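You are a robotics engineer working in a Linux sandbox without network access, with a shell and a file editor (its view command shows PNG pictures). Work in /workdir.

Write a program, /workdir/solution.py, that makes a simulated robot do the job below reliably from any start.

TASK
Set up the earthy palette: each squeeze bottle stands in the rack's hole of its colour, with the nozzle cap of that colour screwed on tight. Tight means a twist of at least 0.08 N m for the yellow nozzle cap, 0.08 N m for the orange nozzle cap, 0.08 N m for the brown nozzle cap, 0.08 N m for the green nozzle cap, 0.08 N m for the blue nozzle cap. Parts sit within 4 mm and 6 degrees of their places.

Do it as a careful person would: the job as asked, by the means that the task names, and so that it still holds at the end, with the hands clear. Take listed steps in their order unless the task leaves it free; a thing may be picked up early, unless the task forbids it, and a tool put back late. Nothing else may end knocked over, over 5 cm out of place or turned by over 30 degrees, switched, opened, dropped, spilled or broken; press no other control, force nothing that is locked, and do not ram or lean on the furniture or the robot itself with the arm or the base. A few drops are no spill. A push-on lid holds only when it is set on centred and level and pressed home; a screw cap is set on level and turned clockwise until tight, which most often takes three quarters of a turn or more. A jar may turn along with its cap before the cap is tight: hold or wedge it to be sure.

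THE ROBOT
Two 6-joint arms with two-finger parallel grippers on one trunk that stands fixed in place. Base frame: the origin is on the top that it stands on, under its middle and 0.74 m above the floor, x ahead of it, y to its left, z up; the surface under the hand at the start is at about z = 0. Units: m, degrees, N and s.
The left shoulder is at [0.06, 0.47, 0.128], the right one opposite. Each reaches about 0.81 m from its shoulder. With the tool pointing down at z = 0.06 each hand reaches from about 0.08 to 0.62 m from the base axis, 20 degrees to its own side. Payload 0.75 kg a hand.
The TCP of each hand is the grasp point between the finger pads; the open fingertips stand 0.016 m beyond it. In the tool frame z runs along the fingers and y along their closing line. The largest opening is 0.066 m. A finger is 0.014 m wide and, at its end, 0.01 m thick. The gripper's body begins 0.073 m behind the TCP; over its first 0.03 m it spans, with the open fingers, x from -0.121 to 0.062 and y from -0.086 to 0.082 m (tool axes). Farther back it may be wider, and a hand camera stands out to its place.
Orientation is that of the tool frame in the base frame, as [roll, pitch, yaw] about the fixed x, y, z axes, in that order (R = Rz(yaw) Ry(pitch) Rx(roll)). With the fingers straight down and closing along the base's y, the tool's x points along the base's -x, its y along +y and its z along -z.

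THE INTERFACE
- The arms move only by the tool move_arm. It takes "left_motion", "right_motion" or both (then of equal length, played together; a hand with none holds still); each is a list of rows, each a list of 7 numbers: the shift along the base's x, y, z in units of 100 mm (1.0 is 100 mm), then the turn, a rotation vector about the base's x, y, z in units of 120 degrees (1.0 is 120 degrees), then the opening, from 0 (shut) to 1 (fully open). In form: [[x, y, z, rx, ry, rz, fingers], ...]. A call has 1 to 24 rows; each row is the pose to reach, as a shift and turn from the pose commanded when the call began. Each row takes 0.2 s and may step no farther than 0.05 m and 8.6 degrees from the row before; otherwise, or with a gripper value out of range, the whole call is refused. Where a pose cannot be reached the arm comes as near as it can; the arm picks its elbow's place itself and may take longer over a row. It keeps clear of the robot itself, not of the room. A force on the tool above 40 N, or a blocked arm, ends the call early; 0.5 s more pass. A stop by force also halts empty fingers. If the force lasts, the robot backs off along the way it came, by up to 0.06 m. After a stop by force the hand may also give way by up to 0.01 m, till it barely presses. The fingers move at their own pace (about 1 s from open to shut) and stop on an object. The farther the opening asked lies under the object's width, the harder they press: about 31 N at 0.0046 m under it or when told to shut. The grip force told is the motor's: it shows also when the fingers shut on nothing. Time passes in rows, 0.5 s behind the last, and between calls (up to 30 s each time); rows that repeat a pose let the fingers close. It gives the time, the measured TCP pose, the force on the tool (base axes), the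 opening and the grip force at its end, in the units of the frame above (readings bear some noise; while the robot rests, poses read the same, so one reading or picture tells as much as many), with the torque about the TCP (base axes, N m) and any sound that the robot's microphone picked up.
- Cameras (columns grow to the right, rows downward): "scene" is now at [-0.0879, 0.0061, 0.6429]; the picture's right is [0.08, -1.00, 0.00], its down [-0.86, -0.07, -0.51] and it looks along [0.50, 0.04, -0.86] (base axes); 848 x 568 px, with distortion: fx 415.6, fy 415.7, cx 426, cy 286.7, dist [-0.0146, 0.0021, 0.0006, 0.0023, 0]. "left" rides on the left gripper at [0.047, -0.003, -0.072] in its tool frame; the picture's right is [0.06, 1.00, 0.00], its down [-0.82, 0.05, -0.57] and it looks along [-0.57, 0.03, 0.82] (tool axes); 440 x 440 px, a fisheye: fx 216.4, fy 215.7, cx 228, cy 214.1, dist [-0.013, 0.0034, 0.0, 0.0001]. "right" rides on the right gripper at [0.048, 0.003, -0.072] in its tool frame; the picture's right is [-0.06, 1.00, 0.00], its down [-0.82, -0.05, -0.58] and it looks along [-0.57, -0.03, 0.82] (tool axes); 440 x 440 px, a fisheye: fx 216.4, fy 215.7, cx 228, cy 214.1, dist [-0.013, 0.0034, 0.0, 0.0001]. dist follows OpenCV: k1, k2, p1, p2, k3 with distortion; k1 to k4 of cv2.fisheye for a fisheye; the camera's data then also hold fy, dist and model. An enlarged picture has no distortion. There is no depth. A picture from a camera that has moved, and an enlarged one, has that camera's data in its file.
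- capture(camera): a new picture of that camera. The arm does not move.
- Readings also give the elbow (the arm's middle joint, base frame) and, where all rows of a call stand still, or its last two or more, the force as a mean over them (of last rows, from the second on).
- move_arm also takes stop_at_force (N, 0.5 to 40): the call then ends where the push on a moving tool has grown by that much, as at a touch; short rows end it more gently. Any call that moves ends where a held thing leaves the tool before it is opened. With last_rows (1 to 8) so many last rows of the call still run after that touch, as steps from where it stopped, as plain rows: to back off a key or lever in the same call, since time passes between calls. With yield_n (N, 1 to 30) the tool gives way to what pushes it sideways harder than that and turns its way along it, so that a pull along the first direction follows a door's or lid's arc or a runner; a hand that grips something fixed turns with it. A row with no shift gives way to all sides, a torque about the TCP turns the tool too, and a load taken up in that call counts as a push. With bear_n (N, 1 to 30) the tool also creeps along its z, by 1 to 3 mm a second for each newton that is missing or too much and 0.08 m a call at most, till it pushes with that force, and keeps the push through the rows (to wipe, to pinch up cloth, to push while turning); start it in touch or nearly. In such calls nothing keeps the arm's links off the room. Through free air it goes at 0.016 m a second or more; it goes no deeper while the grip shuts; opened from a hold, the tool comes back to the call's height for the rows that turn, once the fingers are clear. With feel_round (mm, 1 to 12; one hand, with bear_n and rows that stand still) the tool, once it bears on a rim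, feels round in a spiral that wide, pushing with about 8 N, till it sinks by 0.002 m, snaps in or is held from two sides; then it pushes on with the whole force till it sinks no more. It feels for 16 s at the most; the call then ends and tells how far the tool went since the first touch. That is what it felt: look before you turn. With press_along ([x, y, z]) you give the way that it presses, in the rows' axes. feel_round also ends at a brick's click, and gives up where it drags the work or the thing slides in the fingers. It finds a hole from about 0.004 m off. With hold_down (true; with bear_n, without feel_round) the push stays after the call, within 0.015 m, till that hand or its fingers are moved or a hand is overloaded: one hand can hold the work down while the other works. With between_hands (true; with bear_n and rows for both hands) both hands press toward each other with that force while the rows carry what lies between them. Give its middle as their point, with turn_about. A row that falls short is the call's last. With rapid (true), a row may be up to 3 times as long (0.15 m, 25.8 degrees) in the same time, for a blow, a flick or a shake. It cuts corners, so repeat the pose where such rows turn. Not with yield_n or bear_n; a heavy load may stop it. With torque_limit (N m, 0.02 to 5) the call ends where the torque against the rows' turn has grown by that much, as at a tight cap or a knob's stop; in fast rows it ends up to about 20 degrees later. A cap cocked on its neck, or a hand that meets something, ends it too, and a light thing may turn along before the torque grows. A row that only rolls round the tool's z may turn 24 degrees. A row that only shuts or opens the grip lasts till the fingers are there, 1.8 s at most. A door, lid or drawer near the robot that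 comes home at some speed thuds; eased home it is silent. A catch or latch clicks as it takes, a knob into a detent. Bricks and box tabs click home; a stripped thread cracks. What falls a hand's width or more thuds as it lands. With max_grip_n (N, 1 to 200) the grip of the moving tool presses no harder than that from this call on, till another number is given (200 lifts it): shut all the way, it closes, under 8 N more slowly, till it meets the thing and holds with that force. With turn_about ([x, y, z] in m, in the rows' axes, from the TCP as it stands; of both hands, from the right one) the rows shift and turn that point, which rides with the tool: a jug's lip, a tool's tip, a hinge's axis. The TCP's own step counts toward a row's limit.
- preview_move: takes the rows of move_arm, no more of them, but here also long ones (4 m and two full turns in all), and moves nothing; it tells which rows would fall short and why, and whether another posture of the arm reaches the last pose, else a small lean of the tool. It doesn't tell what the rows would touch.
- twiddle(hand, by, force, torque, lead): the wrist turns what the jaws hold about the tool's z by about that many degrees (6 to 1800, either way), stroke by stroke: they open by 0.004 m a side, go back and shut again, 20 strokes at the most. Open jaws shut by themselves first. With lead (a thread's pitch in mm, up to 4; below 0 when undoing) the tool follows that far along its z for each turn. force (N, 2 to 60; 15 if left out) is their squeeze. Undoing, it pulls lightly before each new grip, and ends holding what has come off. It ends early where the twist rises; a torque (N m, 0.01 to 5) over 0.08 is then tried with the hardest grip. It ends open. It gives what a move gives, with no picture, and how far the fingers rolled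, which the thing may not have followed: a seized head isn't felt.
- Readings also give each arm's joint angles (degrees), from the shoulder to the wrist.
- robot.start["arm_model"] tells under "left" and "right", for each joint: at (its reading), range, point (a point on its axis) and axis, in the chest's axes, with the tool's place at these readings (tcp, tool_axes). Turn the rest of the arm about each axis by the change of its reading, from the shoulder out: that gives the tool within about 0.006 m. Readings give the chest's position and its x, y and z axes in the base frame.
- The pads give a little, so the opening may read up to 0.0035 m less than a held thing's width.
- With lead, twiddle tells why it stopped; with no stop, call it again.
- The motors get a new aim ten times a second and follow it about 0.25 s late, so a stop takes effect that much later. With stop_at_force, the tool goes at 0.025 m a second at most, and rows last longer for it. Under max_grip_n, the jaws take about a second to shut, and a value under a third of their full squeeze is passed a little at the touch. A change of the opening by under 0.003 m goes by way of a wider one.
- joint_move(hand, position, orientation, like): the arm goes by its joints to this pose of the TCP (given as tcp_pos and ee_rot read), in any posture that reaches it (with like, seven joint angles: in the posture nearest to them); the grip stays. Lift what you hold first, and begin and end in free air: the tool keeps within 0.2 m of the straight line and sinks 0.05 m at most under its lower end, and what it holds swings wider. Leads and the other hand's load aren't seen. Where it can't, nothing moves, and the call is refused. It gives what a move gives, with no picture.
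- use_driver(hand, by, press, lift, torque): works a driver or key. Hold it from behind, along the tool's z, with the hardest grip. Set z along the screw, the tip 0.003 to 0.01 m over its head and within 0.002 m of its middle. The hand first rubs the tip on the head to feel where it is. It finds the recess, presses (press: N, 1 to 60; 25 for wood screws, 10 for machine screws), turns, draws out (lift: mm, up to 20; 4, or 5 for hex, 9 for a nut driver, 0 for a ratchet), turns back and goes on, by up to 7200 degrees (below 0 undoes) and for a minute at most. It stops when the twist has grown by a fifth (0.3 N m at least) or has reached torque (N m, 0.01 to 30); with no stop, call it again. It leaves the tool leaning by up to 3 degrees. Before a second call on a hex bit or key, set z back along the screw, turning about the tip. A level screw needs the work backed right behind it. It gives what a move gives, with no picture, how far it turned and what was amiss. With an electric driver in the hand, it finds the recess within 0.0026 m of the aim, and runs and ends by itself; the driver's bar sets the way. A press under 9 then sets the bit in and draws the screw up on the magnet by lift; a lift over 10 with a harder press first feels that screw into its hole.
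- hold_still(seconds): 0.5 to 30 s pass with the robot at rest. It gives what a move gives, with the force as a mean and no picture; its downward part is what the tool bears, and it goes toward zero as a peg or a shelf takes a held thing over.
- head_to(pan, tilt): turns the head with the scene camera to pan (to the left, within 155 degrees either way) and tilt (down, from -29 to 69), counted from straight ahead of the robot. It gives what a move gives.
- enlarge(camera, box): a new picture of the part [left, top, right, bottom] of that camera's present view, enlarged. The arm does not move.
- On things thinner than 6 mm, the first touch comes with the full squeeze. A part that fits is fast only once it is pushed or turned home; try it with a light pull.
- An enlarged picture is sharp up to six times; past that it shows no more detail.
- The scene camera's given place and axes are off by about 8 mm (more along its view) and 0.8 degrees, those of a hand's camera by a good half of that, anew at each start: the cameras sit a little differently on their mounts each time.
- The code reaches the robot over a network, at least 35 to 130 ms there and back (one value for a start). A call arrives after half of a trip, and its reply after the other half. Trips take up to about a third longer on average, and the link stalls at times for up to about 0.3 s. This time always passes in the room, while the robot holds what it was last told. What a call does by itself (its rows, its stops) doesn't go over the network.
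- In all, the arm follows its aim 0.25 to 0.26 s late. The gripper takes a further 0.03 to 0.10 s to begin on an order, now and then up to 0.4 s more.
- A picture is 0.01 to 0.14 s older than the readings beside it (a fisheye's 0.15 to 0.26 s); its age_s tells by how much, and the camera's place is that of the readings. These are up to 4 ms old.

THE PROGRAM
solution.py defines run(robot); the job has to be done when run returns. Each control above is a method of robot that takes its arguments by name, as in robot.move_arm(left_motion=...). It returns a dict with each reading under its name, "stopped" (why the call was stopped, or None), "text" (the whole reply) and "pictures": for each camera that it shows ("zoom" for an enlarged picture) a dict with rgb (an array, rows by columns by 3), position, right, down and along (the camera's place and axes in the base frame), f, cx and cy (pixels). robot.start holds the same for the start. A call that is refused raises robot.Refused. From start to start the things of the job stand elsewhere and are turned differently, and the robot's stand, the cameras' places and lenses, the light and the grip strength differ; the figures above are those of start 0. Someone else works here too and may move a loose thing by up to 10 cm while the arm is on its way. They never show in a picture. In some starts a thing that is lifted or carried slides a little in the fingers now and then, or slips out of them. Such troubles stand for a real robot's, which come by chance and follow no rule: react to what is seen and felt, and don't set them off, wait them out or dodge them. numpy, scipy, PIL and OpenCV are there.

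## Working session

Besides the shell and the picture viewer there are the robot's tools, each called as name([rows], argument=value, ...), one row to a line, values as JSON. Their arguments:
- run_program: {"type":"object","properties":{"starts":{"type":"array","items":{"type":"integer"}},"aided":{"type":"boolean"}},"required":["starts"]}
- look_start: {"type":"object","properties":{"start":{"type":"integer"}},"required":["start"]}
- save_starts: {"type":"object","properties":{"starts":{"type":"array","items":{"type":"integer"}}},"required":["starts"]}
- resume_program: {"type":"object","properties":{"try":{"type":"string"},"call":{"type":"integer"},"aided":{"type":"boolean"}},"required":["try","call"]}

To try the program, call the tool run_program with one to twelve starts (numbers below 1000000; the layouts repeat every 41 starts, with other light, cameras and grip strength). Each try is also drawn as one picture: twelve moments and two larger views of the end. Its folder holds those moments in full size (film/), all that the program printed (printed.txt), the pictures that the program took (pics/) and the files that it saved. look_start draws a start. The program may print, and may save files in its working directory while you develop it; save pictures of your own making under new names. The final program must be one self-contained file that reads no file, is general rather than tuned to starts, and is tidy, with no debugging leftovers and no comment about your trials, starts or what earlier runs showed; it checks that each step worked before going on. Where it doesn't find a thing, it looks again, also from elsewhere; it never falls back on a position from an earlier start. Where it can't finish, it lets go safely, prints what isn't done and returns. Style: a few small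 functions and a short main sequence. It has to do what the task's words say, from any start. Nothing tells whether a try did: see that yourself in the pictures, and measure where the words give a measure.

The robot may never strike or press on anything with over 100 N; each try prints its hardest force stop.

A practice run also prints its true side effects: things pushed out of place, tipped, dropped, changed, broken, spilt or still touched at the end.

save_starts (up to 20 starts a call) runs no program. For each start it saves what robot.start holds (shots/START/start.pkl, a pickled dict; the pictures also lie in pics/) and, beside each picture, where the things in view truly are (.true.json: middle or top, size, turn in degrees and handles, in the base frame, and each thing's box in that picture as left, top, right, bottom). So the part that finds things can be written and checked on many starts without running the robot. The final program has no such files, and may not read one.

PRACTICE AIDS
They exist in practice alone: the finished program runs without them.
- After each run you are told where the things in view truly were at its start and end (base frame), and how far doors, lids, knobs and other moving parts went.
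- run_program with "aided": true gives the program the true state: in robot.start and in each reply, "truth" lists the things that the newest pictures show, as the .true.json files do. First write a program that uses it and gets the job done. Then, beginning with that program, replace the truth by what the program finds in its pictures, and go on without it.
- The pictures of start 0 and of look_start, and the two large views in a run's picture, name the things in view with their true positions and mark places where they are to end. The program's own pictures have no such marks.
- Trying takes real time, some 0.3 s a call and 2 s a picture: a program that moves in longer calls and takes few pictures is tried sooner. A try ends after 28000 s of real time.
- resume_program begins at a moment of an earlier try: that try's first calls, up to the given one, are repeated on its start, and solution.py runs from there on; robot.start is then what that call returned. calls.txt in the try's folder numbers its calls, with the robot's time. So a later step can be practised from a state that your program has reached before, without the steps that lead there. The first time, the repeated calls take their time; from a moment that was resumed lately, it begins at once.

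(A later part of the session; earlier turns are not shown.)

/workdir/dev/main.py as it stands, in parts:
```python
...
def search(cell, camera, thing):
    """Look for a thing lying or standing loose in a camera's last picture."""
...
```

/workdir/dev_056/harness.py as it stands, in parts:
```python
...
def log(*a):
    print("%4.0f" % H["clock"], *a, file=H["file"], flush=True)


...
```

run_program(starts=[636,644,595,575,577,568,585,598], aided=true)

```text
start 636: the program ran to its end; ended at 897 s after 505 calls; force stops 0; side effects: none; picture: runs/057_start636/film.png
truly, at the start (base frame, m): paint bottle rack middle [0.354, 0.006, 0.031], turned 93.0 degrees; yellow squeeze bottle middle [0.383, 0.247, 0.065], turned 119.0 degrees; orange squeeze bottle middle [0.331, 0.327, 0.065], turned -70.0 degrees; brown squeeze bottle middle [0.211, 0.161, 0.065], turned 113.0 degrees; green squeeze bottle middle [0.128, 0.215, 0.051], turned -22.0 degrees; blue squeeze bottle middle [0.067, 0.145, 0.02], turned 89.0 degrees; yellow nozzle cap middle [0.242, 0.064, 0.037], turned 144.0 degrees; orange nozzle cap middle [0.121, -0.218, 0.023], turned 103.0 degrees; brown nozzle cap middle [0.173, -0.303, 0.037], turned 175.0 degrees; green nozzle cap middle [0.419, -0.304, 0.037], turned -178.0 degrees; blue nozzle cap middle [0.223, -0.367, 0.037], turned 105.0 degrees; bottle work board middle [0.309, -0.002, 0.007], turned -90.0 degrees; palette leaflet middle [0.588, -0.023, 0.133], turned -90.0 degrees
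truly, at the end (base frame, m): paint bottle rack middle [0.353, 0.006, 0.031], turned 93.0 degrees; yellow squeeze bottle middle [0.351, -0.123, 0.073], turned -5.0 degrees; orange squeeze bottle middle [0.35, -0.059, 0.073], turned -87.0 degrees; brown squeeze bottle middle [0.345, 0.007, 0.073], turned 151.0 degrees; green squeeze bottle middle [0.342, 0.07, 0.073], turned -83.0 degrees; blue squeeze bottle middle [0.339, 0.133, 0.073], turned 166.0 degrees; yellow nozzle cap middle [0.351, -0.123, 0.133], turned -136.0 degrees; orange nozzle cap middle [0.35, -0.059, 0.133], turned -46.0 degrees; brown nozzle cap middle [0.345, 0.007, 0.133], turned 81.0 degrees; green nozzle cap middle [0.342, 0.07, 0.133], turned 165.0 degrees; blue nozzle cap middle [0.339, 0.133, 0.133], turned -177.0 degrees
Done.

start 644: the program ran to its end; ended at 973 s after 572 calls; force stops 0; side effects: none; picture: runs/057_start644/film.png
truly, at the start (base frame, m): paint bottle rack middle [0.335, 0.01, 0.031], turned 83.0 degrees; yellow squeeze bottle middle [0.346, 0.358, 0.065], turned -88.0 degrees; orange squeeze bottle middle [0.478, 0.172, 0.065], turned -78.0 degrees; brown squeeze bottle middle [0.197, 0.167, 0.065], turned -73.0 degrees; green squeeze bottle middle [0.572, 0.448, 0.02], turned 92.0 degrees; blue squeeze bottle middle [0.327, 0.46, 0.051], turned -143.0 degrees; yellow nozzle cap middle [0.431, -0.129, 0.037], turned 55.0 degrees; orange nozzle cap middle [0.216, -0.131, 0.037], turned -112.0 degrees; brown nozzle cap middle [0.365, -0.314, 0.037], turned 88.0 degrees; green nozzle cap middle [0.467, -0.329, 0.037], turned -89.0 degrees; blue nozzle cap middle [0.494, -0.156, 0.037], turned 80.0 degrees; bottle work board middle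 [0.352, 0.02, 0.007], turned -89.0 degrees; palette leaflet middle [0.635, 0.022, 0.133], turned -89.0 degrees
truly, at the end (base frame, m): paint bottle rack middle [0.336, 0.009, 0.031], turned 83.0 degrees; yellow squeeze bottle middle [0.313, -0.118, 0.073], turned -108.0 degrees; orange squeeze bottle middle [0.321, -0.054, 0.073], turned -70.0 degrees; brown squeeze bottle middle [0.33, 0.011, 0.073], turned -45.0 degrees; green squeeze bottle middle [0.338, 0.074, 0.073], turned 10.0 degrees; blue squeeze bottle middle [0.344, 0.138, 0.073], turned 137.0 degrees; yellow nozzle cap middle [0.313, -0.118, 0.133], turned 59.0 degrees; orange nozzle cap middle [0.321, -0.054, 0.133], turned -118.0 degrees; brown nozzle cap middle [0.33, 0.011, 0.133], turned 57.0 degrees; green nozzle cap middle [0.338, 0.074, 0.133], turned -28.0 degrees; blue nozzle cap middle [0.344, 0.138, 0.133], turned -177.0 degrees
Done.

start 595: the program ran to its end; ended at 963 s after 536 calls; force stops 0; side effects: none; picture: runs/057_start595/film.png
truly, at the start (base frame, m): paint bottle rack middle [0.354, 0.006, 0.031], turned 93.0 degrees; yellow squeeze bottle middle [0.383, 0.247, 0.065], turned 119.0 degrees; orange squeeze bottle middle [0.331, 0.327, 0.065], turned -70.0 degrees; brown squeeze bottle middle [0.211, 0.161, 0.065], turned 113.0 degrees; green squeeze bottle middle [0.128, 0.215, 0.051], turned -22.0 degrees; blue squeeze bottle middle [0.067, 0.145, 0.02], turned 89.0 degrees; yellow nozzle cap middle [0.242, 0.064, 0.037], turned 144.0 degrees; orange nozzle cap middle [0.121, -0.218, 0.023], turned 103.0 degrees; brown nozzle cap middle [0.173, -0.303, 0.037], turned 175.0 degrees; green nozzle cap middle [0.419, -0.304, 0.037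], turned -178.0 degrees; blue nozzle cap middle [0.223, -0.367, 0.037], turned 105.0 degrees; bottle work board middle [0.309, -0.002, 0.007], turned -90.0 degrees; palette leaflet middle [0.588, -0.023, 0.133], turned -90.0 degrees
truly, at the end (base frame, m): paint bottle rack middle [0.353, 0.007, 0.031], turned 93.0 degrees; yellow squeeze bottle middle [0.353, -0.121, 0.073], turned 4.0 degrees; orange squeeze bottle middle [0.35, -0.057, 0.073], turned -161.0 degrees; brown squeeze bottle middle [0.345, 0.007, 0.073], turned 50.0 degrees; green squeeze bottle middle [0.342, 0.07, 0.073], turned -104.0 degrees; blue squeeze bottle middle [0.339, 0.135, 0.073], turned 170.0 degrees; yellow nozzle cap middle [0.353, -0.121, 0.133], turned -115.0 degrees; orange nozzle cap middle [0.35, -0.057, 0.133], turned -105.0 degrees; brown nozzle cap middle [0.345, 0.007, 0.133], turned 114.0 degrees; green nozzle cap middle [0.342, 0.07, 0.133], turned 156.0 degrees; blue nozzle cap middle [0.339, 0.135, 0.133], turned -73.0 degrees
Done.

start 575: the program ran to its end; ended at 876 s after 492 calls; force stops 0; side effects: none; picture: runs/057_start575/film.png
truly, at the start (base frame, m): paint bottle rack middle [0.302, -0.002, 0.031], turned -90.0 degrees; yellow squeeze bottle middle [0.389, 0.017, 0.065], turned -164.0 degrees; orange squeeze bottle middle [0.358, 0.434, 0.02], turned 0.0 degrees; brown squeeze bottle middle [0.123, 0.088, 0.051], turned -10.0 degrees; green squeeze bottle middle [0.385, 0.279, 0.065], turned 162.0 degrees; blue squeeze bottle middle [0.228, 0.399, 0.051], turned -131.0 degrees; yellow nozzle cap middle [0.197, -0.164, 0.037], turned -136.0 degrees; orange nozzle cap middle [0.415, -0.133, 0.037], turned 65.0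 degrees; brown nozzle cap middle [0.18, -0.076, 0.037], turned 101.0 degrees; green nozzle cap middle [0.361, -0.199, 0.037], turned 125.0 degrees; blue nozzle cap middle [0.241, -0.347, 0.037], turned -143.0 degrees; bottle work board middle [0.309, -0.002, 0.007], turned -90.0 degrees; palette leaflet middle [0.578, -0.025, 0.133], turned -91.0 degrees
truly, at the end (base frame, m): paint bottle rack middle [0.302, -0.003, 0.031], turned -90.0 degrees; yellow squeeze bottle middle [0.31, 0.126, 0.073], turned 167.0 degrees; orange squeeze bottle middle [0.309, 0.062, 0.073], turned -153.0 degrees; brown squeeze bottle middle [0.308, -0.004, 0.073], turned 29.0 degrees; green squeeze bottle middle [0.309, -0.066, 0.073], turned -157.0 degrees; blue squeeze bottle middle [0.31, -0.131, 0.073], turned -113.0 degrees; yellow nozzle cap middle [0.31, 0.126, 0.133], turned -140.0 degrees; orange nozzle cap middle [0.309, 0.062, 0.133], turned 98.0 degrees; brown nozzle cap middle [0.308, -0.004, 0.133], turned -149.0 degrees; green nozzle cap middle [0.309, -0.066, 0.133], turned 92.0 degrees; blue nozzle cap middle [0.31, -0.131, 0.133], turned 144.0 degrees
Done.

start 577: the program ran to its end; ended at 1016 s after 548 calls; force stops 0; side effects: none; picture: runs/057_start577/film.png
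truly, at the start (base frame, m): paint bottle rack middle [0.318, 0.028, 0.031], turned 134.0 degrees; yellow squeeze bottle middle [0.59, 0.295, 0.02], turned -90.0 degrees; orange squeeze bottle middle [0.291, 0.443, 0.02], turned -3.0 degrees; brown squeeze bottle middle [0.349, 0.297, 0.065], turned -41.0 degrees; green squeeze bottle middle [0.485, 0.446, 0.02], turned -18.0 degrees; blue squeeze bottle middle [0.416, 0.241, 0.065], turned 61.0 degrees; yellow nozzle cap middle [0.322, -0.289, 0.037], turned -104.0 degrees; orange nozzle cap middle [0.305, -0.354, 0.037], turned -36.0 degrees; brown nozzle cap middle [0.552, -0.355, 0.014], turned 88.0 degrees; green nozzle cap middle [0.377, -0.211, 0.037], turned -153.0 degrees; blue nozzle cap middle [0.21, -0.242, 0.037], turned 136.0 degrees; bottle work board middle [0.352, -0.014, 0.007], turned -91.0 degrees; palette leaflet middle [0.627, -0.052, 0.133], turned -90.0 degrees
truly, at the end (base frame, m): paint bottle rack middle [0.318, 0.028, 0.031], turned 134.0 degrees; yellow squeeze bottle middle [0.402, -0.068, 0.073], turned 47.0 degrees; orange squeeze bottle middle [0.357, -0.022, 0.073], turned -162.0 degrees; brown squeeze bottle middle [0.314, 0.023, 0.073], turned -91.0 degrees; green squeeze bottle middle [0.268, 0.07, 0.073], turned 78.0 degrees; blue squeeze bottle middle [0.224, 0.116, 0.073], turned 14.0 degrees; yellow nozzle cap middle [0.402, -0.068, 0.133], turned 118.0 degrees; orange nozzle cap middle [0.357, -0.022, 0.133], turned -76.0 degrees; brown nozzle cap middle [0.314, 0.023, 0.133], turned -8.0 degrees; green nozzle cap middle [0.268, 0.07, 0.133], turned -105.0 degrees; blue nozzle cap middle [0.224, 0.116, 0.133], turned 174.0 degrees; folded yellow t-shirt middle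 [0.209, 0.739, 0.031], turned -89.0 degrees; folded yellow t-shirt middle [0.201, 0.742, 0.01], turned -91.0 degrees
Done.

start 568: the program ran to its end; ended at 986 s after 552 calls; force stops 0; side effects: none; picture: runs/057_start568/film.png
truly, at the start (base frame, m): paint bottle rack middle [0.342, 0.012, 0.031], turned -86.0 degrees; yellow squeeze bottle middle [0.489, 0.355, 0.065], turned 81.0 degrees; orange squeeze bottle middle [0.219, 0.087, 0.065], turned -63.0 degrees; brown squeeze bottle middle [0.344, 0.402, 0.065], turned 84.0 degrees; green squeeze bottle middle [0.461, 0.205, 0.065], turned 69.0 degrees; blue squeeze bottle middle [0.19, 0.241, 0.065], turned 42.0 degrees; yellow nozzle cap middle [0.193, -0.217, 0.037], turned -2.0 degrees; orange nozzle cap middle [0.218, -0.172, 0.037], turned 122.0 degrees; brown nozzle cap middle [0.247, -0.265, 0.037], turned -81.0 degrees; green nozzle cap middle [0.459, 0.079, 0.037], turned -55.0 degrees; blue nozzle cap middle [0.332, -0.26, 0.037], turned 34.0 degrees; bottle work board middle [0.329, 0.037, 0.007], turned -94.0 degrees; palette leaflet middle [0.627, 0.048, 0.133], turned -90.0 degrees
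truly, at the end (base frame, m): paint bottle rack middle [0.34, 0.014, 0.031], turned -85.0 degrees; yellow squeeze bottle middle [0.336, 0.143, 0.073], turned 129.0 degrees; orange squeeze bottle middle [0.341, 0.079, 0.073], turned -82.0 degrees; brown squeeze bottle middle [0.346, 0.015, 0.073], turned -35.0 degrees; green squeeze bottle middle [0.352, -0.049, 0.073], turned 34.0 degrees; blue squeeze bottle middle [0.357, -0.114, 0.073], turned 68.0 degrees; yellow nozzle cap middle [0.336, 0.143, 0.133], turned -93.0 degrees; orange nozzle cap middle [0.341, 0.079, 0.133], turned 105.0 degrees; brown nozzle cap middle [0.346, 0.015, 0.133], turned -84.0 degrees; green nozzle cap middle [0.352, -0.049, 0.133], turned -143.0 degrees; blue nozzle cap middle [0.357, -0.114, 0.133], turned -64.0 degrees
Done.

start 585: the program ran to its end; ended at 1153 s after 522 calls; force stops 0; side effects: none; picture: runs/057_start585/film.png
truly, at the start (base frame, m): paint bottle rack middle [0.352, -0.052, 0.031], turned -90.0 degrees; yellow squeeze bottle middle [0.368, 0.272, 0.065], turned 180.0 degrees; orange squeeze bottle middle [0.213, -0.133, 0.065], turned 167.0 degrees; brown squeeze bottle middle [0.445, 0.104, 0.065], turned 112.0 degrees; green squeeze bottle middle [0.319, 0.343, 0.051], turned 157.0 degrees; blue squeeze bottle middle [0.212, 0.177, 0.065], turned 167.0 degrees; yellow nozzle cap middle [0.571, -0.351, 0.011], turned 32.0 degrees; orange nozzle cap middle [0.49, -0.072, 0.037], turned 0.0 degrees; brown nozzle cap middle [0.301, -0.38, 0.037], turned 94.0 degrees; green nozzle cap middle [0.251, -0.439, 0.023], turned 54.0 degrees; blue nozzle cap middle [0.264, -0.228, 0.037], turned -91.0 degrees; orange tray middle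 [0.454, 0.797, 0.015], turned -90.0 degrees; folded yellow t-shirt middle [0.209, 0.739, 0.031], turned -89.0 degrees; folded yellow t-shirt middle [0.201, 0.742, 0.01], turned -91.0 degrees; bottle work board middle [0.359, -0.052, 0.007], turned -90.0 degrees
truly, at the end (base frame, m): paint bottle rack middle [0.352, -0.052, 0.031], turned -90.0 degrees; yellow squeeze bottle middle [0.357, 0.077, 0.073], turned 168.0 degrees; orange squeeze bottle middle [0.359, 0.014, 0.073], turned 124.0 degrees; brown squeeze bottle middle [0.456, 0.045, 0.034], turned -169.0 degrees; green squeeze bottle middle [0.358, -0.114, 0.073], turned 169.0 degrees; blue squeeze bottle middle [0.36, -0.178, 0.073], turned 145.0 degrees; yellow nozzle cap middle [0.357, 0.077, 0.133], turned 1.0 degrees; orange nozzle cap middle [0.49, -0.072, 0.037], turned 0.0 degrees; brown nozzle cap middle [0.359, -0.377, 0.037], turned 94.0 degrees; green nozzle cap middle [0.358, -0.114, 0.133], turned -175.0 degrees; blue nozzle cap middle [0.36, -0.178, 0.133], turned 79.0 degrees; folded yellow t-shirt middle [0.209, 0.739, 0.031], turned -89.0 degrees; folded yellow t-shirt middle [0.201, 0.742, 0.01], turned -91.0 degrees; bottle work board middle [0.359, -0.052, 0.007], turned -90.0 degrees
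Not done: brown bottle, orange cap, brown cap

start 598: the program ran to its end; ended at 1024 s after 567 calls; force stops 0; side effects: none; picture: runs/057_start598/film.png
truly, at the start (base frame, m): paint bottle rack middle [0.339, 0.005, 0.031], turned -90.0 degrees; yellow squeeze bottle middle [0.424, 0.074, 0.065], turned -89.0 degrees; orange squeeze bottle middle [0.555, 0.298, 0.051], turned -150.0 degrees; brown squeeze bottle middle [0.397, 0.46, 0.02], turned 1.0 degrees; green squeeze bottle middle [0.238, 0.107, 0.065], turned 176.0 degrees; blue squeeze bottle middle [0.343, 0.456, 0.051], turned 121.0 degrees; yellow nozzle cap middle [0.348, -0.36, 0.037], turned -79.0 degrees; orange nozzle cap middle [0.467, -0.317, 0.037], turned 92.0 degrees; brown nozzle cap middle [0.145, -0.188, 0.011], turned -105.0 degrees; green nozzle cap middle [0.484, -0.095, 0.037], turned 49.0 degrees; blue nozzle cap middle [0.352, -0.275, 0.037], turned 94.0 degrees; bottle work board middle [0.346, 0.005, 0.007], turned -90.0 degrees; palette leaflet middle [0.634, 0.033, 0.133], turned -89.0 degrees
truly, at the end (base frame, m): paint bottle rack middle [0.339, 0.005, 0.031], turned -90.0 degrees; yellow squeeze bottle middle [0.345, 0.133, 0.073], turned -175.0 degrees; orange squeeze bottle middle [0.345, 0.07, 0.073], turned 167.0 degrees; brown squeeze bottle middle [0.346, 0.006, 0.073], turned 56.0 degrees; green squeeze bottle middle [0.347, -0.059, 0.073], turned 146.0 degrees; blue squeeze bottle middle [0.348, -0.124, 0.073], turned -138.0 degrees; yellow nozzle cap middle [0.345, 0.133, 0.133], turned -74.0 degrees; orange nozzle cap middle [0.345, 0.07, 0.133], turned 32.0 degrees; brown nozzle cap middle [0.346, 0.006, 0.133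], turned 166.0 degrees; green nozzle cap middle [0.347, -0.059, 0.133], turned 11.0 degrees; blue nozzle cap middle [0.348, -0.124, 0.133], turned -86.0 degrees
Done.
```

```bash
cd /workdir/runs; grep -v -E "spin|cal |find_rack" 057_start585/log.txt | cut -c1-190 | head -150; python - <<'E'
import glob,re,collections
st=collections.defaultdict(lambda:[0,0,0])
for f in sorted(glob.glob('057_start*/log.txt')):
    cur=None
    for l in open(f):
        m=re.search(r'FIT (\w\wC) (\w+) angle (-?\d+) elbow (\d+)',l)
        if m: cur=round(int(m.group(3))/10)*10; n=0
        elif 'MOVE' in l or 'TIGHTEN' in l: cur=None
        elif cur is not None and ' sink ' in l:
            n+=1; st[cur][1]+=1
            if 'True' in l: st[cur][0]+=1; st[cur][2]+=n==1
print(dict(st),'(successes, taps, first-tap)')
E
```

```text
 128   sightings  0.96:0.3 0.83:0.2 0.87:0.7 0.86:0.7 0.82:0.6 0.94:1.0 0.84:1.0 0.96:1.0 0.91:1.0 0.82:1.0 0.87:1.2 0.86:1.6 0.97:2.1 holes ok True
 128   rack [ 4.8 -3.4  0.   0.   0.  -0.8] board [ 5.4 -3.1  7. ] leaflet [-194.    -2.2 -133. ] table [  40. -685.  715.  565.]
 128   locate yeB [ 5.1 -0.1 -0.5] tilt 0/0 v014
 128   locate orB [-1.4  2.   0.2] tilt 0/0 v015
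 128   locate brB NONE v016
 128   locate grB [5.3 0.  0.3] tilt 0/0 v017
 128   locate blB [ 3.3  1.9 -0.2] tilt 0/0 v018
 128   locate yeC [-5.8 -2.4  0.7] tilt 113/113 v019
 128   locate brC [-4.8  0.6 -0.1] tilt 0/0 v020
 128   locate grC [-5.8  1.6  0.3] tilt 0/0 v021
 128   locate blC [-2.6  1.1 -0. ] tilt 0/0 v022
 128    in place brB 0.00 v023
 128    in place orC 0.00 v024
 128 SWEEP ['brB', 'orC']
 145   locate brB NONE v025
 149   locate brB NONE v026
 149   locate brB NONE v027
 149   locate brB NONE v028
 154   locate brB NONE v029
 159   locate brB NONE v030
 159   locate brB NONE v031
 159   locate brB NONE v032
 159   locate orC NONE v033
 174   locate brB NONE v034
 185   locate brB NONE v035
 185   locate brB NONE v036
 185   locate brB NONE v037
 190   locate brB NONE v038
 190   locate brB NONE v039
 190   locate brB NONE v040
 197   locate brB NONE v041
 197   locate orC NONE v042
 210   locate brB NONE v043
 210   locate brB NONE v044
 210   locate brB NONE v045
 218 MOVE yeB left cost 2.2 home lean 0 tilts [10. 10.] real 277
 223   locate yeB [5.4 0.1 0.3] tilt 0/0 v046
 231    hold [ 5.5 -0.4  0.2] tilt 0/0 pinch [-1.2  0.8  6.3] [-10.2   0.1 -56.4] True v047
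 231 FIT yeB left angle -10 elbow 83
 236    hold [2.6 0.1 0.2] tilt 1/1 pinch [-1.8  1.2  6.2] [-10.1   0.1 -56.4] True v048
 245    sink True [-0.3 -0.8  0.3] 
 251    in place brB 0.00 v049
 251    in place orC 0.00 v050
 251 SWEEP ['brB', 'orC']
 254   locate brB NONE v051
 254   locate brB NONE v052
 259   locate brB NONE v053
 259   locate brB NONE v054
 259   locate brB NONE v055
 269   locate brB NONE v056
 269   locate brB NONE v057
 269   locate brB NONE v058
 269   locate orC NONE v059
 284   locate brB NONE v060
 284   locate brB NONE v061
 296   locate brB NONE v062
 296   locate brB NONE v063
 301   locate brB NONE v064
 301   locate brB NONE v065
 301   locate brB NONE v066
 309   locate brB NONE v067
 309   locate brB NONE v068
 309   locate brB NONE v069
 309   locate orC NONE v070
 325   locate brB NONE v071
 325   locate brB NONE v072
 325   locate brB NONE v073
 333 MOVE orB right cost 2.6 home lean 0 tilts [20. 20.] real 409
 340   locate orB [-2.   2.1 -0. ] tilt 0/0 v074
 348    hold [-1.4  2.   1.2] tilt 1/0 pinch [ 0.  -1.   5.8] [-18.7  -0.1 -54.2] True v075
 348 FIT orB right angle -19 elbow 74
 353    hold [ 0.5  1.1 -0.3] tilt 1/1 pinch [-0.9  0.4  7.1] [-19.2   0.  -54. ] True v076
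 366    sink True [ 0.1  0.6 -0.2] 
 373    in place brB 0.00 v077
 373    in place orC 0.00 v078
 373 SWEEP ['brB', 'orC']
 376   locate brB NONE v079
 380   locate brB NONE v080
 380   locate brB NONE v081
 380   locate brB NONE v082
 385   locate brB NONE v083
 385   locate brB NONE v084
 385   locate brB NONE v085
 392   locate brB NONE v086
 392   locate brB NONE v087
 392   locate brB NONE v088
 392   locate orC NONE v089
 407   locate brB NONE v090
 407   locate brB NONE v091
 407   locate brB NONE v092
 417   locate brB NONE v093
 417   locate brB NONE v094
 417   locate brB NONE v095
 422   locate brB NONE v096
 422   locate brB NONE v097
 426   locate brB NONE v098
 426   locate brB NONE v099
 426   locate brB NONE v100
 434   locate brB NONE v101
 434   locate brB NONE v102
 434   locate orC NONE v103
 448   locate brB NONE v104
 448   locate brB NONE v105
 448   locate brB NONE v106
 457 MOVE blB right cost 4.3 home lean 0 tilts [40. 40.] real 531
 464   locate blB [3.3 1.2 1.2] tilt 0/0 v107
 473    hold [3.6 2.9 0.9] tilt 0/0 pinch [-1.6 -0.7  7.4] [-36.7   0.1 -44. ] True v108
 473 FIT blB right angle -40 elbow 120
 478    hold [-2.6  1.6 -0.2] tilt 1/1 pinch [-1.7 -0.1  8. ] [-37.4   0.1 -43.4] True v109
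 487    sink True [0.3 0.3 0.8] 
 495    in place brB 0.00 v110
 495    in place orC 0.00 v111
 495 MOVE grB left cost 6.0 home lean 0 tilts [40. 40.] real 572
 503   locate grB [6.8 0.1 1.1] tilt 0/0 v112
 511    hold [7.1 0.7 1.4] tilt 0/0 pinch [-1.   0.9  5.3] [-36.6  -0.3 -44.1] True v113
 511 FIT grB left angle -40 elbow 65
 518    hold [-0.1 -1.1  0.5] tilt 2/2 pinch [-1.8  0.7  6.2] [-37.3  -0.3 -43.5] True v114
 530    sink True [-0.1  0.3  1.9] 
 538    in place brB 0.00 v115
 538    in place orC 0.00 v116
 538 MOVE blC right cost 2.3 home lean 0 tilts [10. 10.] real 611
 546   locate blC [-3.2  0.5  2.7] tilt 0/0 v117
 554    hold [-3.4  1.   0.4] tilt 0/0 pinch [-0.3 -1.3  9. ] [ 10.    0.2 -56.4] True v118
 554 FIT blC right angle 10 elbow 88
 562    hold [-0.8 -0.2  0.8] tilt 1/1 pinch [-1.5  2.7  9.4] [  9.7   0.4 -56.5] True v119
 562    neck [-1.  -0.2 -0.3] tilt 0/0 off hole [ 0.8  0.9 -0.3] rack [ 5.  -3.3  0.   0.   0.  -0.9]
 570    sink True [ 0.1 -0.1  0.7] true rel [-1.  0. 66.] tilts 1 1
 576    in place brB 0.00 v120
 576    in place orC 0.00 v121
 576 TIGHTEN blC rel 65.0
 586    in place blC 0.67 v122
 625 TIGHT blC rel 66.0
 629    in place brB 0.00 v123
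 629    in place orC 0.00 v124
 629 MOVE grC right cost 7.4 home lean 0 tilts [10. 10.] real 693
 636   locate grC [-6.3  1.4  1. ] tilt 0/0 v125
 644    hold [-5.2  1.1  0.6] tilt 0/0 pinch [-0.   1.7  7.4] [ -9.8  -0.1 -56.5] True v126
 644 FIT grC right angle -10 elbow 88
 652    hold [-0.8  0.7  0.6] tilt 1/1 pinch [-4.3  0.8  8.9] [-10.   -0.  -56.4] True v127
 652    neck [-1.3  0.4 -0.4] tilt 0/0 off hole [-0.4  1.  -0.4] rack [ 4.9 -2.8  0.   0.   0.  -0.9]
 660    sink True [1.3 0.8 0.4] true rel [ 0.  1. 66.] tilts 0 0
 667   doubted brC  [-62.8  -2.4  -0.1] tilt 0/0
 667   locate brC [-4.1  0.  -0.1] tilt 0/0 v128
 667    in place brB 0.00 v129
 667    in place orC 0.00 v130
 667 TIGHTEN grC rel 344.0
 678    in place grC 0.72 v131
 719 TIGHT grC rel 344.0
 723    in place brB 0.00 v132
 723    in place orC 0.00 v133
{10: [18, 18, 18], -10: [20, 22, 18]} (successes, taps, first-tap)
```

View /workdir/runs/057_start585/film.png

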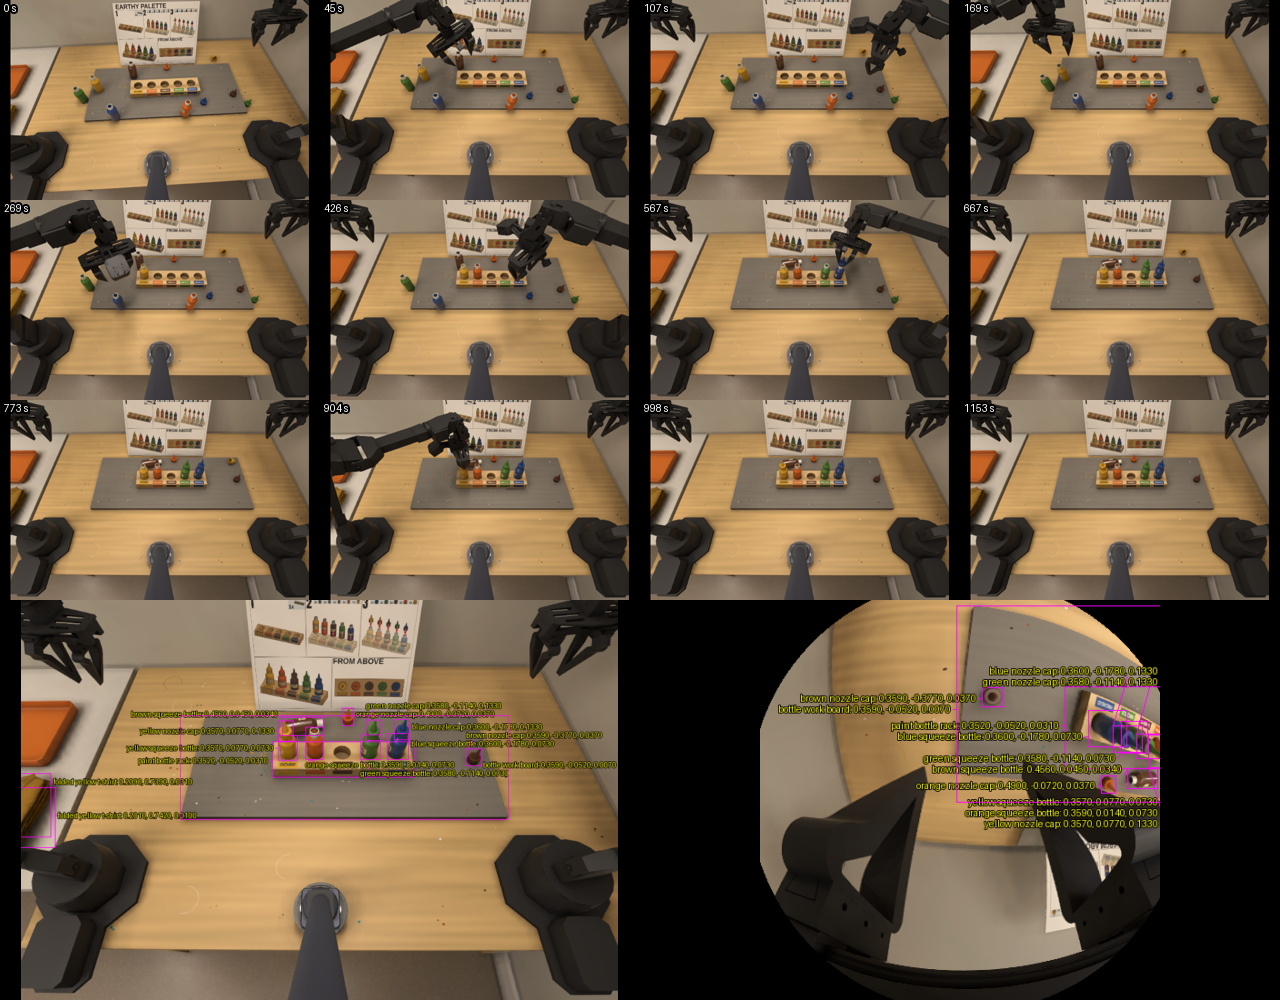

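```bash
cd /workdir/runs; grep -H "leaflet" 0[345]*_start*/log.txt | grep " rack " | sed -E 's/\/log.txt.*board/ board/' | python -c "
import sys,re,numpy as np
rows=[]
for l in sys.stdin:
    m=re.search(r'(\S+) board (\[.*?\]|None) leaflet (\[.*?\]|None) table (\[.*?\])',l)
    if not m or m.group(3)=='None': continue
    v=np.array(m.group(3)[1:-1].split(),float); b=np.array(m.group(2)[1:-1].split(),float) if m.group(2)!='None' else np.zeros(3)
    rows.append(v)
    if abs(v[0]+96)>15 or abs(v[1])>20 or abs(b[:2]).max()>12: print(m.group(1),v,b,m.group(4))
print(len(rows),np.median(rows,0))
"; cd ../dev; cat p2.py p3.py
```

```text
031_start20 [ -89.7  -15.8 -133. ] [  5.2 -18.2   7. ] [ -50. -715.  625.  545.]
031_start26 [-121.5   -1.8 -133. ] [-2.2 -2.8  7. ] [ -50. -580.  730.  795.]
040_start53 [-127.5   -1.6 -133. ] [ 2.6 -4.7  7. ] [  40. -680.  715.  570.]
041_start51 [ -80.8   -0.6 -133. ] [ 7.2 -1.   7. ] [ -50. -630.  625.  620.]
047_start502 [ -80.2    2.4 -133. ] [7.9 1.5 7. ] [ -50. -630.  625.  620.]
047_start508 [ -80.4    1.8 -133. ] [6.5 2.5 7. ] [  15. -625.  690.  625.]
052_start571 [ -78.1   -3.6 -133. ] [ 7.6 -3.7  7. ] [ -35. -685.  640.  565.]
054_start588 [-124.7   -2.8 -133. ] [-2.  -1.1  7. ] [  30. -580.  705.  670.]
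056_start588 [-125.1   -3.6 -133. ] [-2.4 -1.9  7. ] [  30. -580.  705.  670.]
057_start585 [-194.    -2.2 -133. ] [ 5.4 -3.1  7. ] [  40. -685.  715.  565.]
154 [ -87.9   -0.6 -133. ]
# ---------------------------------------------------------------- pictures and edges

# Log ratios (red to green, green to blue), against grey: the five COLOURS, then grey things and wood.
TINTS = (((0.19, 0.7), (0.22, 1.0), (0.27, 1.4)), ((0.52, 0.5), (0.62, 0.75), (0.72, 1.15)),
         ((0.22, 0.08), (0.33, 0.22), (0.38, 0.42)), ((-0.2, 0.4), (-0.42, 0.62)), ((-0.12, -0.3), (-0.33, -0.52)),
         ((0, 0), (0.05, 0.1)), ((0.13, 0.28), (0.17, 0.4)))
GREY, WOOD = 5, 6


def tint_gaps(rgb, grey):
    """How far colours lie from each entry of TINTS."""
    tones = np.log(rgb * grey.mean() / grey + 6)
    warm, sallow = tones[..., 0] - tones[..., 1], tones[..., 1] - tones[..., 2]
    return np.array([np.min([4 * (warm - u) ** 2 + (sallow - v) ** 2 for u, v in tints], 0) for tints in TINTS])


class View:
    """A picture together with the pose and lens of its camera."""

    def __init__(self, picture, grey=(1, 1, 1)):
        self.rgb, self.grey = np.asarray(picture["rgb"], np.float32), np.float32(grey)
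        self.tones, self.light = np.log(self.rgb + 10), (self.rgb / 255) ** 2.2  # blur is even only in the light itself
        self.pose = shift(*picture["position"])
        self.pose[:3, :3] = Rotation.from_matrix(np.array([picture[k] for k in ("right", "down", "along")]).T).as_matrix()
        self.focal = np.array([picture["f"], picture.get("fy", picture["f"])])
        self.centre = np.array([picture["cx"], picture["cy"]])
        self.size = np.array(self.rgb.shape[1::-1])
        self.fisheye, self.lens = picture.get("model") == "fisheye", picture.get("dist", np.zeros(4))
        self.given, self.reading = self.pose, None
        self.in_front = self.blockers = np.zeros((0, 4))  # balls that hide what is behind them

    def project(self, points, pose=None):
        local = carry(inv(self.pose if pose is None else pose), points)
        flat = local[..., :2] / np.maximum(local[..., 2:], 1e-3)
        square = (flat ** 2).sum(-1, keepdims=True)
        if self.fisheye:
            angle = np.arctan(np.sqrt(square))
            flat = unit(flat) * angle * np.polyval([*self.lens[::-1], 1], angle ** 2)
        else:
            skew = np.array([self.lens[3], self.lens[2]])
            flat = flat * (np.polyval([self.lens[1], self.lens[0], 1], square) + 2 * (flat @ skew)[..., None]) + square * skew
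        return flat * self.focal + self.centre

    @cached_property
    def paints(self):
        """For each pixel, the index in TINTS of the nearest colour."""
        return tint_gaps(cv2.GaussianBlur(self.rgb, None, 0.6), self.grey).argmin(0).astype(np.uint8)

    def shows(self, index):
        return (self.paints == index).astype(np.float32)

    def erase(self, points):
        """Take no notice of the colours within the hull of some points."""
        points = points[unit(points - place(self.pose)) @ self.pose[:3, 2] > 0.3]
        if len(points):
            cv2.fillConvexPoly(self.paints, cv2.convexHull(np.int32(self.project(points).round())), len(TINTS))

    def block(self, balls):
        """Reckon with these balls besides those that are always in front."""
        self.blockers = np.vstack([self.in_front, balls])

    def sees(self, points):
        """Whether points lie in the picture and behind none of the blocking balls."""
        pixels, rays, balls = self.project(points), points - place(self.pose), self.blockers[:, :3] - place(self.pose)
        along = np.clip(unit(rays) @ balls.T, 0, norm(rays, axis=1)[:, None])
        hidden = norm(along[..., None] * unit(rays)[:, None] - balls, axis=-1) < self.blockers[:, 3] + 0.003
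        lit = not self.fisheye or norm(pixels - self.centre, axis=1) < 0.48 * self.size[0]
        return ((pixels > 4) & (pixels < self.size - 5)).all(1) & ~hidden.any(1) & lit


def sample(image, pixels):
    """Image values at a 2-D array of pixel positions."""
    return cv2.remap(image, pixels.astype(np.float32), None, cv2.INTER_LINEAR, borderMode=cv2.BORDER_REPLICATE)


def find_edges(view, image, outline, reach):
    """The strongest edge across each outline point: its pixel, its normal and whether there is one."""
    pixels = view.project(outline[:, :3])
    along = unit(view.project(outline[:, :3] + 1e-4 * outline[:, 3:]) - pixels)
    across, steps = along[:, ::-1] * [1, -1], np.arange(-reach - 1.5, reach + 1.6, 0.5)
    lines = pixels[:, None] + steps[:, None] * across[:, None]
    profile = sum(sample(image, lines + side * along[:, None]) for side in (-1, 0, 1)) / 3
    slope, steps = norm((profile[:, 4:] - profile[:, :-4]) / (profile.mean(1, keepdims=True) + 0.008), axis=-1), steps[2:-2]
    best = np.clip((slope * np.exp(-0.5 * (steps / reach) ** 2)).argmax(1), 1, len(steps) - 2)
    before, peak, after = (slope[np.arange(len(best)), best + k] for k in (-1, 0, 1))
    offset = steps[best] + 0.5 * np.clip((before - after) / (2 * (before - 2 * peak + after) - 1e-6), -1, 1)
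    return pixels + offset[:, None] * across, across, (peak > 0.17) & (peak >= before) & (peak >= after)


Fit = namedtuple("Fit", "pose share weight")


def best_of(fits):
    return max(fits, key=lambda fit: fit.share)


def moved_outline(pose, outline):
    return np.c_[carry(pose, outline[:, :3]), outline[:, 3:] @ pose[:3, :3].T]


def fit_outline(view, outline, pose, spread, reaches, axes=None, image=None):
    """Move a pose until its outline lies on the picture's edges, searching ever fewer pixels to each side.

    The outline holds points and tangents in the thing's own frame, or is a function of the eye's place that gives them.
    spread is how far the pose may be off, along and about the axes. The fit's share is the part of the outline
    that is matched; its weight is the inverse of the doubt that is left.
    """
    axes = pose if axes is None else axes
    start, step = inv(axes) @ pose, np.zeros(6)
    for reach in reaches:
        shown = outline(place(inv(pose) @ view.pose)) if callable(outline) else outline
        shown = shown[view.sees(carry(pose, shown[:, :3]))]
        if len(shown) < 20:
            return Fit(pose, 0.0, np.zeros((6, 6)))
        pixels, normals, found = find_edges(view, view.light if image is None else image, moved_outline(pose, shown), reach)

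        def misses(trial):
            points = carry(axes @ nudge(trial * spread) @ start, shown[:, :3])
            return ((view.project(points) - pixels) * normals).sum(1)[found]

        scale = max(reach / 4, 0.5)
        result = least_squares(lambda trial: np.r_[np.arcsinh(3 * misses(trial) / scale) / 3, trial], step, max_nfev=15)
        step, pose = result.x, axes @ nudge(result.x * spread) @ start
    return Fit(pose, (np.abs(misses(step)) < reach / 2).sum() / len(shown), np.linalg.qr(result.jac)[1] / spread)


def rectangle(width, depth, x=0.0, y=0.0, pitch=0.008):
    """Points and tangents round a rectangle."""
    along, across = (np.arange(pitch / 2, length, pitch) - length / 2 for length in (width, depth))
    rows = [(x + t, y + side * depth / 2, 0, 1, 0, 0) for side in (-1, 1) for t in along]
    rows += [(x + side * width / 2, y + t, 0, 0, 1, 0) for side in (-1, 1) for t in across]
    return np.array(rows)


def circle(radius, x=0.0, y=0.0, z=0.0, count=24):
    angle = np.arange(count) * 2 * np.pi / count
    cos, sin = np.cos(angle), np.sin(angle)
    return np.c_[x + radius * cos, y + radius * sin, z + 0 * cos, -sin, cos, 0 * cos]


RACK_OUTLINE = np.vstack([rectangle(*RACK[:2])] + [circle(HOLE_RADIUS, x, HOLE_Y) for x in HOLES_X]
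                         + [rectangle(*LABEL, x, LABEL_Y, 0.006) for x in HOLES_X])
TABLE_OUTLINE = np.array([row for row in rectangle(*TABLE, y=-TABLE[1] / 2) if row[1] > -0.6])
BOARD_OUTLINE = rectangle(*BOARD[:2], pitch=0.01)
LEAFLET_OUTLINE = rectangle(*LEAFLET, y=LEAFLET[1] / 2)


def flatten(view, image, plane, half, cell):
    """The image as it lies on a plane, in a square about the plane's origin."""
    ticks = cell * np.arange(-round(half / cell), round(half / cell) + 1)
    x, y = np.meshgrid(ticks, ticks)
    return sample(image, view.project(carry(plane, np.stack([x, y, 0 * x], -1))))


def edge_field(image):
    """The direction of the edges at each pixel, as cosine and sine of twice its angle; zero where there are none."""
    down, right = np.gradient(cv2.GaussianBlur(image, None, 0.7), axis=(0, 1))
    doubled = ((right + 1j * down) ** 2).sum(-1) / ((right ** 2 + down ** 2).sum(-1) + 0.004)
    return cv2.GaussianBlur(np.dstack([doubled.real, doubled.imag]).astype(np.float32), None, 0.8)


def search_plane(view, outline, plane, reach, yaws, cell=0.003):
    """The pose within a plane at which a flat outline lies best along the picture's edges."""
    half = round(norm(outline[:, :2], axis=1).max() / cell) + 1
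    field = edge_field(flatten(view, view.tones, plane, reach + half * cell, cell))
    results = []
    for yaw in yaws:
        spots = np.round(carry(turn(Z, yaw), outline[:, :3]) / cell).astype(int) + half
        angles = 2 * np.radians(heading(outline[:, 3:]) + yaw + 90)
        template = np.zeros((2 * half + 1, 2 * half + 1, 2), np.float32)
        template[spots[:, 1], spots[:, 0]] = np.c_[np.cos(angles), np.sin(angles)]
        scores = cv2.matchTemplate(field, template, cv2.TM_CCORR)
        _, score, _, spot = cv2.minMaxLoc(scores)
        results.append((score, yaw, *((np.array(spot) - len(scores) // 2) * cell)))
    _, yaw, x, y = max(results)
    return plane @ shift(x, y) @ turn(Z, yaw)


FREE = np.array([0.02, 0.02, 0.02, 4, 4, 4])
FLAT = np.array([0.02, 0.02, 1e-5, 1e-3, 1e-3, 4])


# ---------------------------------------------------------------- bottles and caps in pictures

def round_outline(shape, eye):
    """The rims and flanks of a bottle or cap that show as edges from a point of view."""
    heights, radii = np.transpose([(0, 0), *shape.profile, (shape.profile[-1][0], 0)])
    rise, flare = np.diff(heights), np.diff(radii)
    rows = [circle(shape.bore[1], z=shape.bore[0], count=40)] if abs(eye[2] - shape.bore[0]) > 0.4 * norm(eye[:2]) else []
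    for corner in range(1, len(radii) - 1):
        rim = circle(radii[corner], z=heights[corner], count=int(4000 * radii[corner]))
        below, above = (rise[face] * (unit(rim[:, :2]) @ eye[:2] - radii[face]) > flare[face] * (eye[2] - heights[face])
                        for face in (corner - 1, corner))
        rows.append(rim[(below != above) | (below & (corner == shape.painted < len(shape.profile)))])
    for face in np.flatnonzero(rise):
        cos = (radii[face] + flare[face] / rise[face] * (eye[2] - heights[face])) / norm(eye[:2])
        for angle in np.radians(heading(eye)) + np.arccos(cos) * np.array([-1, 1]) if abs(cos) < 1 else ():
            start = np.array([radii[face] * np.cos(angle), radii[face] * np.sin(angle), heights[face]])
            line = np.array([flare[face] * np.cos(angle), flare[face] * np.sin(angle), rise[face]])
            parts = np.linspace(0, 1, int(norm(np.cross(line, unit(eye - start))) / 0.0015) + 2)[1:-1, None]
            rows.append(np.c_[start + parts * line, unit(line) + 0 * parts])
    rows = np.vstack(rows)
    rays = rows[:, None, :3] + np.arange(0.002, 0.1, 0.002)[:, None] * unit(eye - rows[:, None, :3])
    inside = norm(rays[..., :2], axis=-1) < np.interp(rays[..., 2], heights[1:-1], radii[1:-1], 0, 0) - 0.0002
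    return rows[~inside.any(1)]


def resting(shape, point, yaw, lean):
    """The pose of a thing that leans towards a heading and touches the level of a point with its middle above it."""
    heights, radii = np.transpose(shape.profile)
    angle = np.radians(lean)[..., None]
    height = (radii * np.abs(np.sin(angle)) - (heights - shape.length / 2) * np.cos(angle)).max(-1)
    return shift(*np.moveaxis(point, -1, 0)) @ shift(z=height) @ turn(Z, yaw) @ turn(Y, lean) @ shift(z=-shape.length / 2)


def middle_of(shape, pose):
    return place(pose @ shift(z=shape.length / 2))


def silhouette(shape, rings, tilt, size):
    """What to expect at each pixel: the colour, no background (less so on faces seen at a glance, which mirror), edges."""
    mask, (rise, flare) = np.zeros((size, size, 3), np.float32), np.diff(shape.profile, axis=0).T
    facing = np.maximum(np.cos(np.arctan2(rise, -flare) - np.radians(tilt)), 0.4)
    for face in range(len(rise))[::1 if tilt < 90 else -1]:
        weights = (1, 1, -0.7 * facing[face] ** 2) if face + 1 < shape.painted else (0, 1, 0)
        cv2.fillConvexPoly(mask, cv2.convexHull(np.vstack(rings[face:face + 2])), weights, shift=4)
    if tilt < 35:
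        cv2.fillConvexPoly(mask, rings[-1], (1, 1, 0), shift=4)
    return np.dstack([mask[..., 0], mask[..., 2], edge_field(mask[..., :2])])


def match_colour(view, thing, poses, reach, cell=0.001):
    """Slide the silhouette of each pose across the line of sight to where it suits the picture best.

    Gives, best first, (merit, share of the silhouette that has the colour, pose moved there).
    """
    shape, middle = thing.shape, middle_of(thing.shape, poses[0])
    ray = place(view.pose) - middle
    plane = shift(*middle) @ turn(Z, heading(ray)) @ turn(Y, np.degrees(np.arccos(unit(ray)[2])))
    rims = np.array([circle(radius, z=height)[:, :3] for height, radius in (*shape.profile, shape.bore)])
    rims = carry((inv(plane) @ poses)[:, None], rims)
    rims = rims[..., :2] / np.maximum(1 - rims[..., 2:] / norm(ray), 0.3) / cell
    half, results = int(np.abs(rims).max()) + 3, []
    colour, background, tones = (flatten(view, image, plane, reach + half * cell, cell) for image in
                                 (view.shows(COLOURS.index(thing.colour)), view.shows(GREY) + view.shows(WOOD), view.tones))
    flat = np.dstack([colour, background, edge_field(tones)])
    for pose, rings in zip(poses, np.int32((rims + half) * 16)):
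        template = silhouette(shape, rings, tilt_of(inv(plane) @ pose), 2 * half + 1)
        _, merit, _, (x, y) = cv2.minMaxLoc(cv2.matchTemplate(flat, template, cv2.TM_CCORR))
        share = (flat[y:y + len(template), x:x + len(template)] * template)[..., :2].sum() / template[..., 0].sum()
        results.append((merit, share, shift(*plane[:3, :2] @ (np.array([x, y]) + half - len(flat) // 2) * cell) @ pose))
    return sorted(results, key=lambda result: -result[0])


def fit_thing(view, thing, pose, spread, axes=np.eye(4)):
    """Refine the pose of a bottle or cap on its edges; spread is given along and about the axes, at its middle."""
    middle = middle_of(thing.shape, pose)
    millimetre = norm(view.project(middle + np.eye(3) / 1000) - view.project(middle[None])) / np.sqrt(2)
    paint = cv2.GaussianBlur(view.shows(COLOURS.index(thing.colour)), None, 0.8)
    axes = shift(*(middle - place(axes))) @ axes
    for image, reaches in ((np.dstack([view.light, paint + 0.1]), (3, 2)), (view.light, (1.2, 0.8))):
        fit = fit_outline(view, lambda eye: round_outline(thing.shape, eye), pose, np.array(spread),
                          [max(reach * millimetre, 2) for reach in reaches], axes, image)
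        pose = fit.pose
    return fit


def slid_to_height(shape, pose, eye, height):
    """The pose moved along the line of sight until its middle is at a height."""
    ray = middle_of(shape, pose) - eye
    return shift(*(ray * ((height - eye[2]) / ray[2] - 1))) @ pose
```

```bash
cd /workdir; ls shots | tr '\n' ' '; cat dev/util.py; ls runs/057_start585/pics | head -30 | tr '\n' ' '; cat runs/057_start585/pics/006_scene.json; cat dev/t*.py | grep -n find_furniture | head
```

```text
0 1 10 11 12 13 14 15 16 17 18 19 2 20 21 22 23 24 25 26 27 28 29 3 30 31 32 33 34 35 36 37 38 39 4 40 5 6 7 8 9 import json,glob,pickle,time,cv2,numpy as np
from main import *
from mont import mont
np.set_printoptions(precision=2,suppress=True,linewidth=200)
def shot(n):
    T={}
    for f in glob.glob(f'/workdir/shots/{n}/pics/*.true.json'):
        for t in json.load(open(f))['things']: T[t['name']]=t
    return pickle.load(open(f'/workdir/shots/{n}/start.pkl','rb')),T
def loadpic(f):
    p=json.load(open(f+'.json')); p['rgb']=cv2.imread(f+'.png')[...,::-1].copy(); return p
def draw(v,*pts,z=1,gamma=1):
    im=cv2.resize((255*(v.rgb[...,::-1]/255)**gamma).astype(np.uint8),None,fx=z,fy=z,interpolation=cv2.INTER_CUBIC)
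    for P,c in zip(pts,[(255,255,0),(255,0,255),(0,255,0),(0,0,255)]*9):
        for q in (v.project(P[:,:3]) if P.shape[1]>2 else P):
            if np.isfinite(q).all() and abs(q).max()<5000: cv2.circle(im,(int(round((q[0]+.5)*z-.5)),int(round((q[1]+.5)*z-.5))),1,c,-1)
    return im
def true_top(t): return shift(*t['centre'][:2],t['centre'][2]+t['size'][2]/2)@turn(Z,t['yaw'])
000_left.json 000_left.png 000_right.json 000_right.png 000_scene.json 000_scene.png 004_scene.json 004_scene.png 005_zoom.json 005_zoom.png 006_scene.json 006_scene.png 010_left.json 010_left.png 015_left.json 015_left.png 018_left.json 018_left.png 020_left.json 020_left.png 025_left.json 025_left.png 029_left.json 029_left.png 036_right.json 036_right.png 042_right.json 042_right.png 045_right.json 045_right.png {"position": [-0.088, -0.0, 0.6426], "right": [-0.0005, -1.0, 0.0], "down": [-0.8652, 0.0005, -0.5014], "along": [0.5014, -0.0003, -0.8652], "f": 438.0, "cx": 426.0, "cy": 286.7, "fy": 438.1, "dist": [-0.0146, 0.0021, 0.0006, 0.0023, 0], "model": "radial", "age_s": 0.037}282:    b0,l0=c.board,c.leaflet; c.head=Hd; find_furniture(c); out[n]=dict(board=c.board,leaflet=c.leaflet,table=c.table)
```

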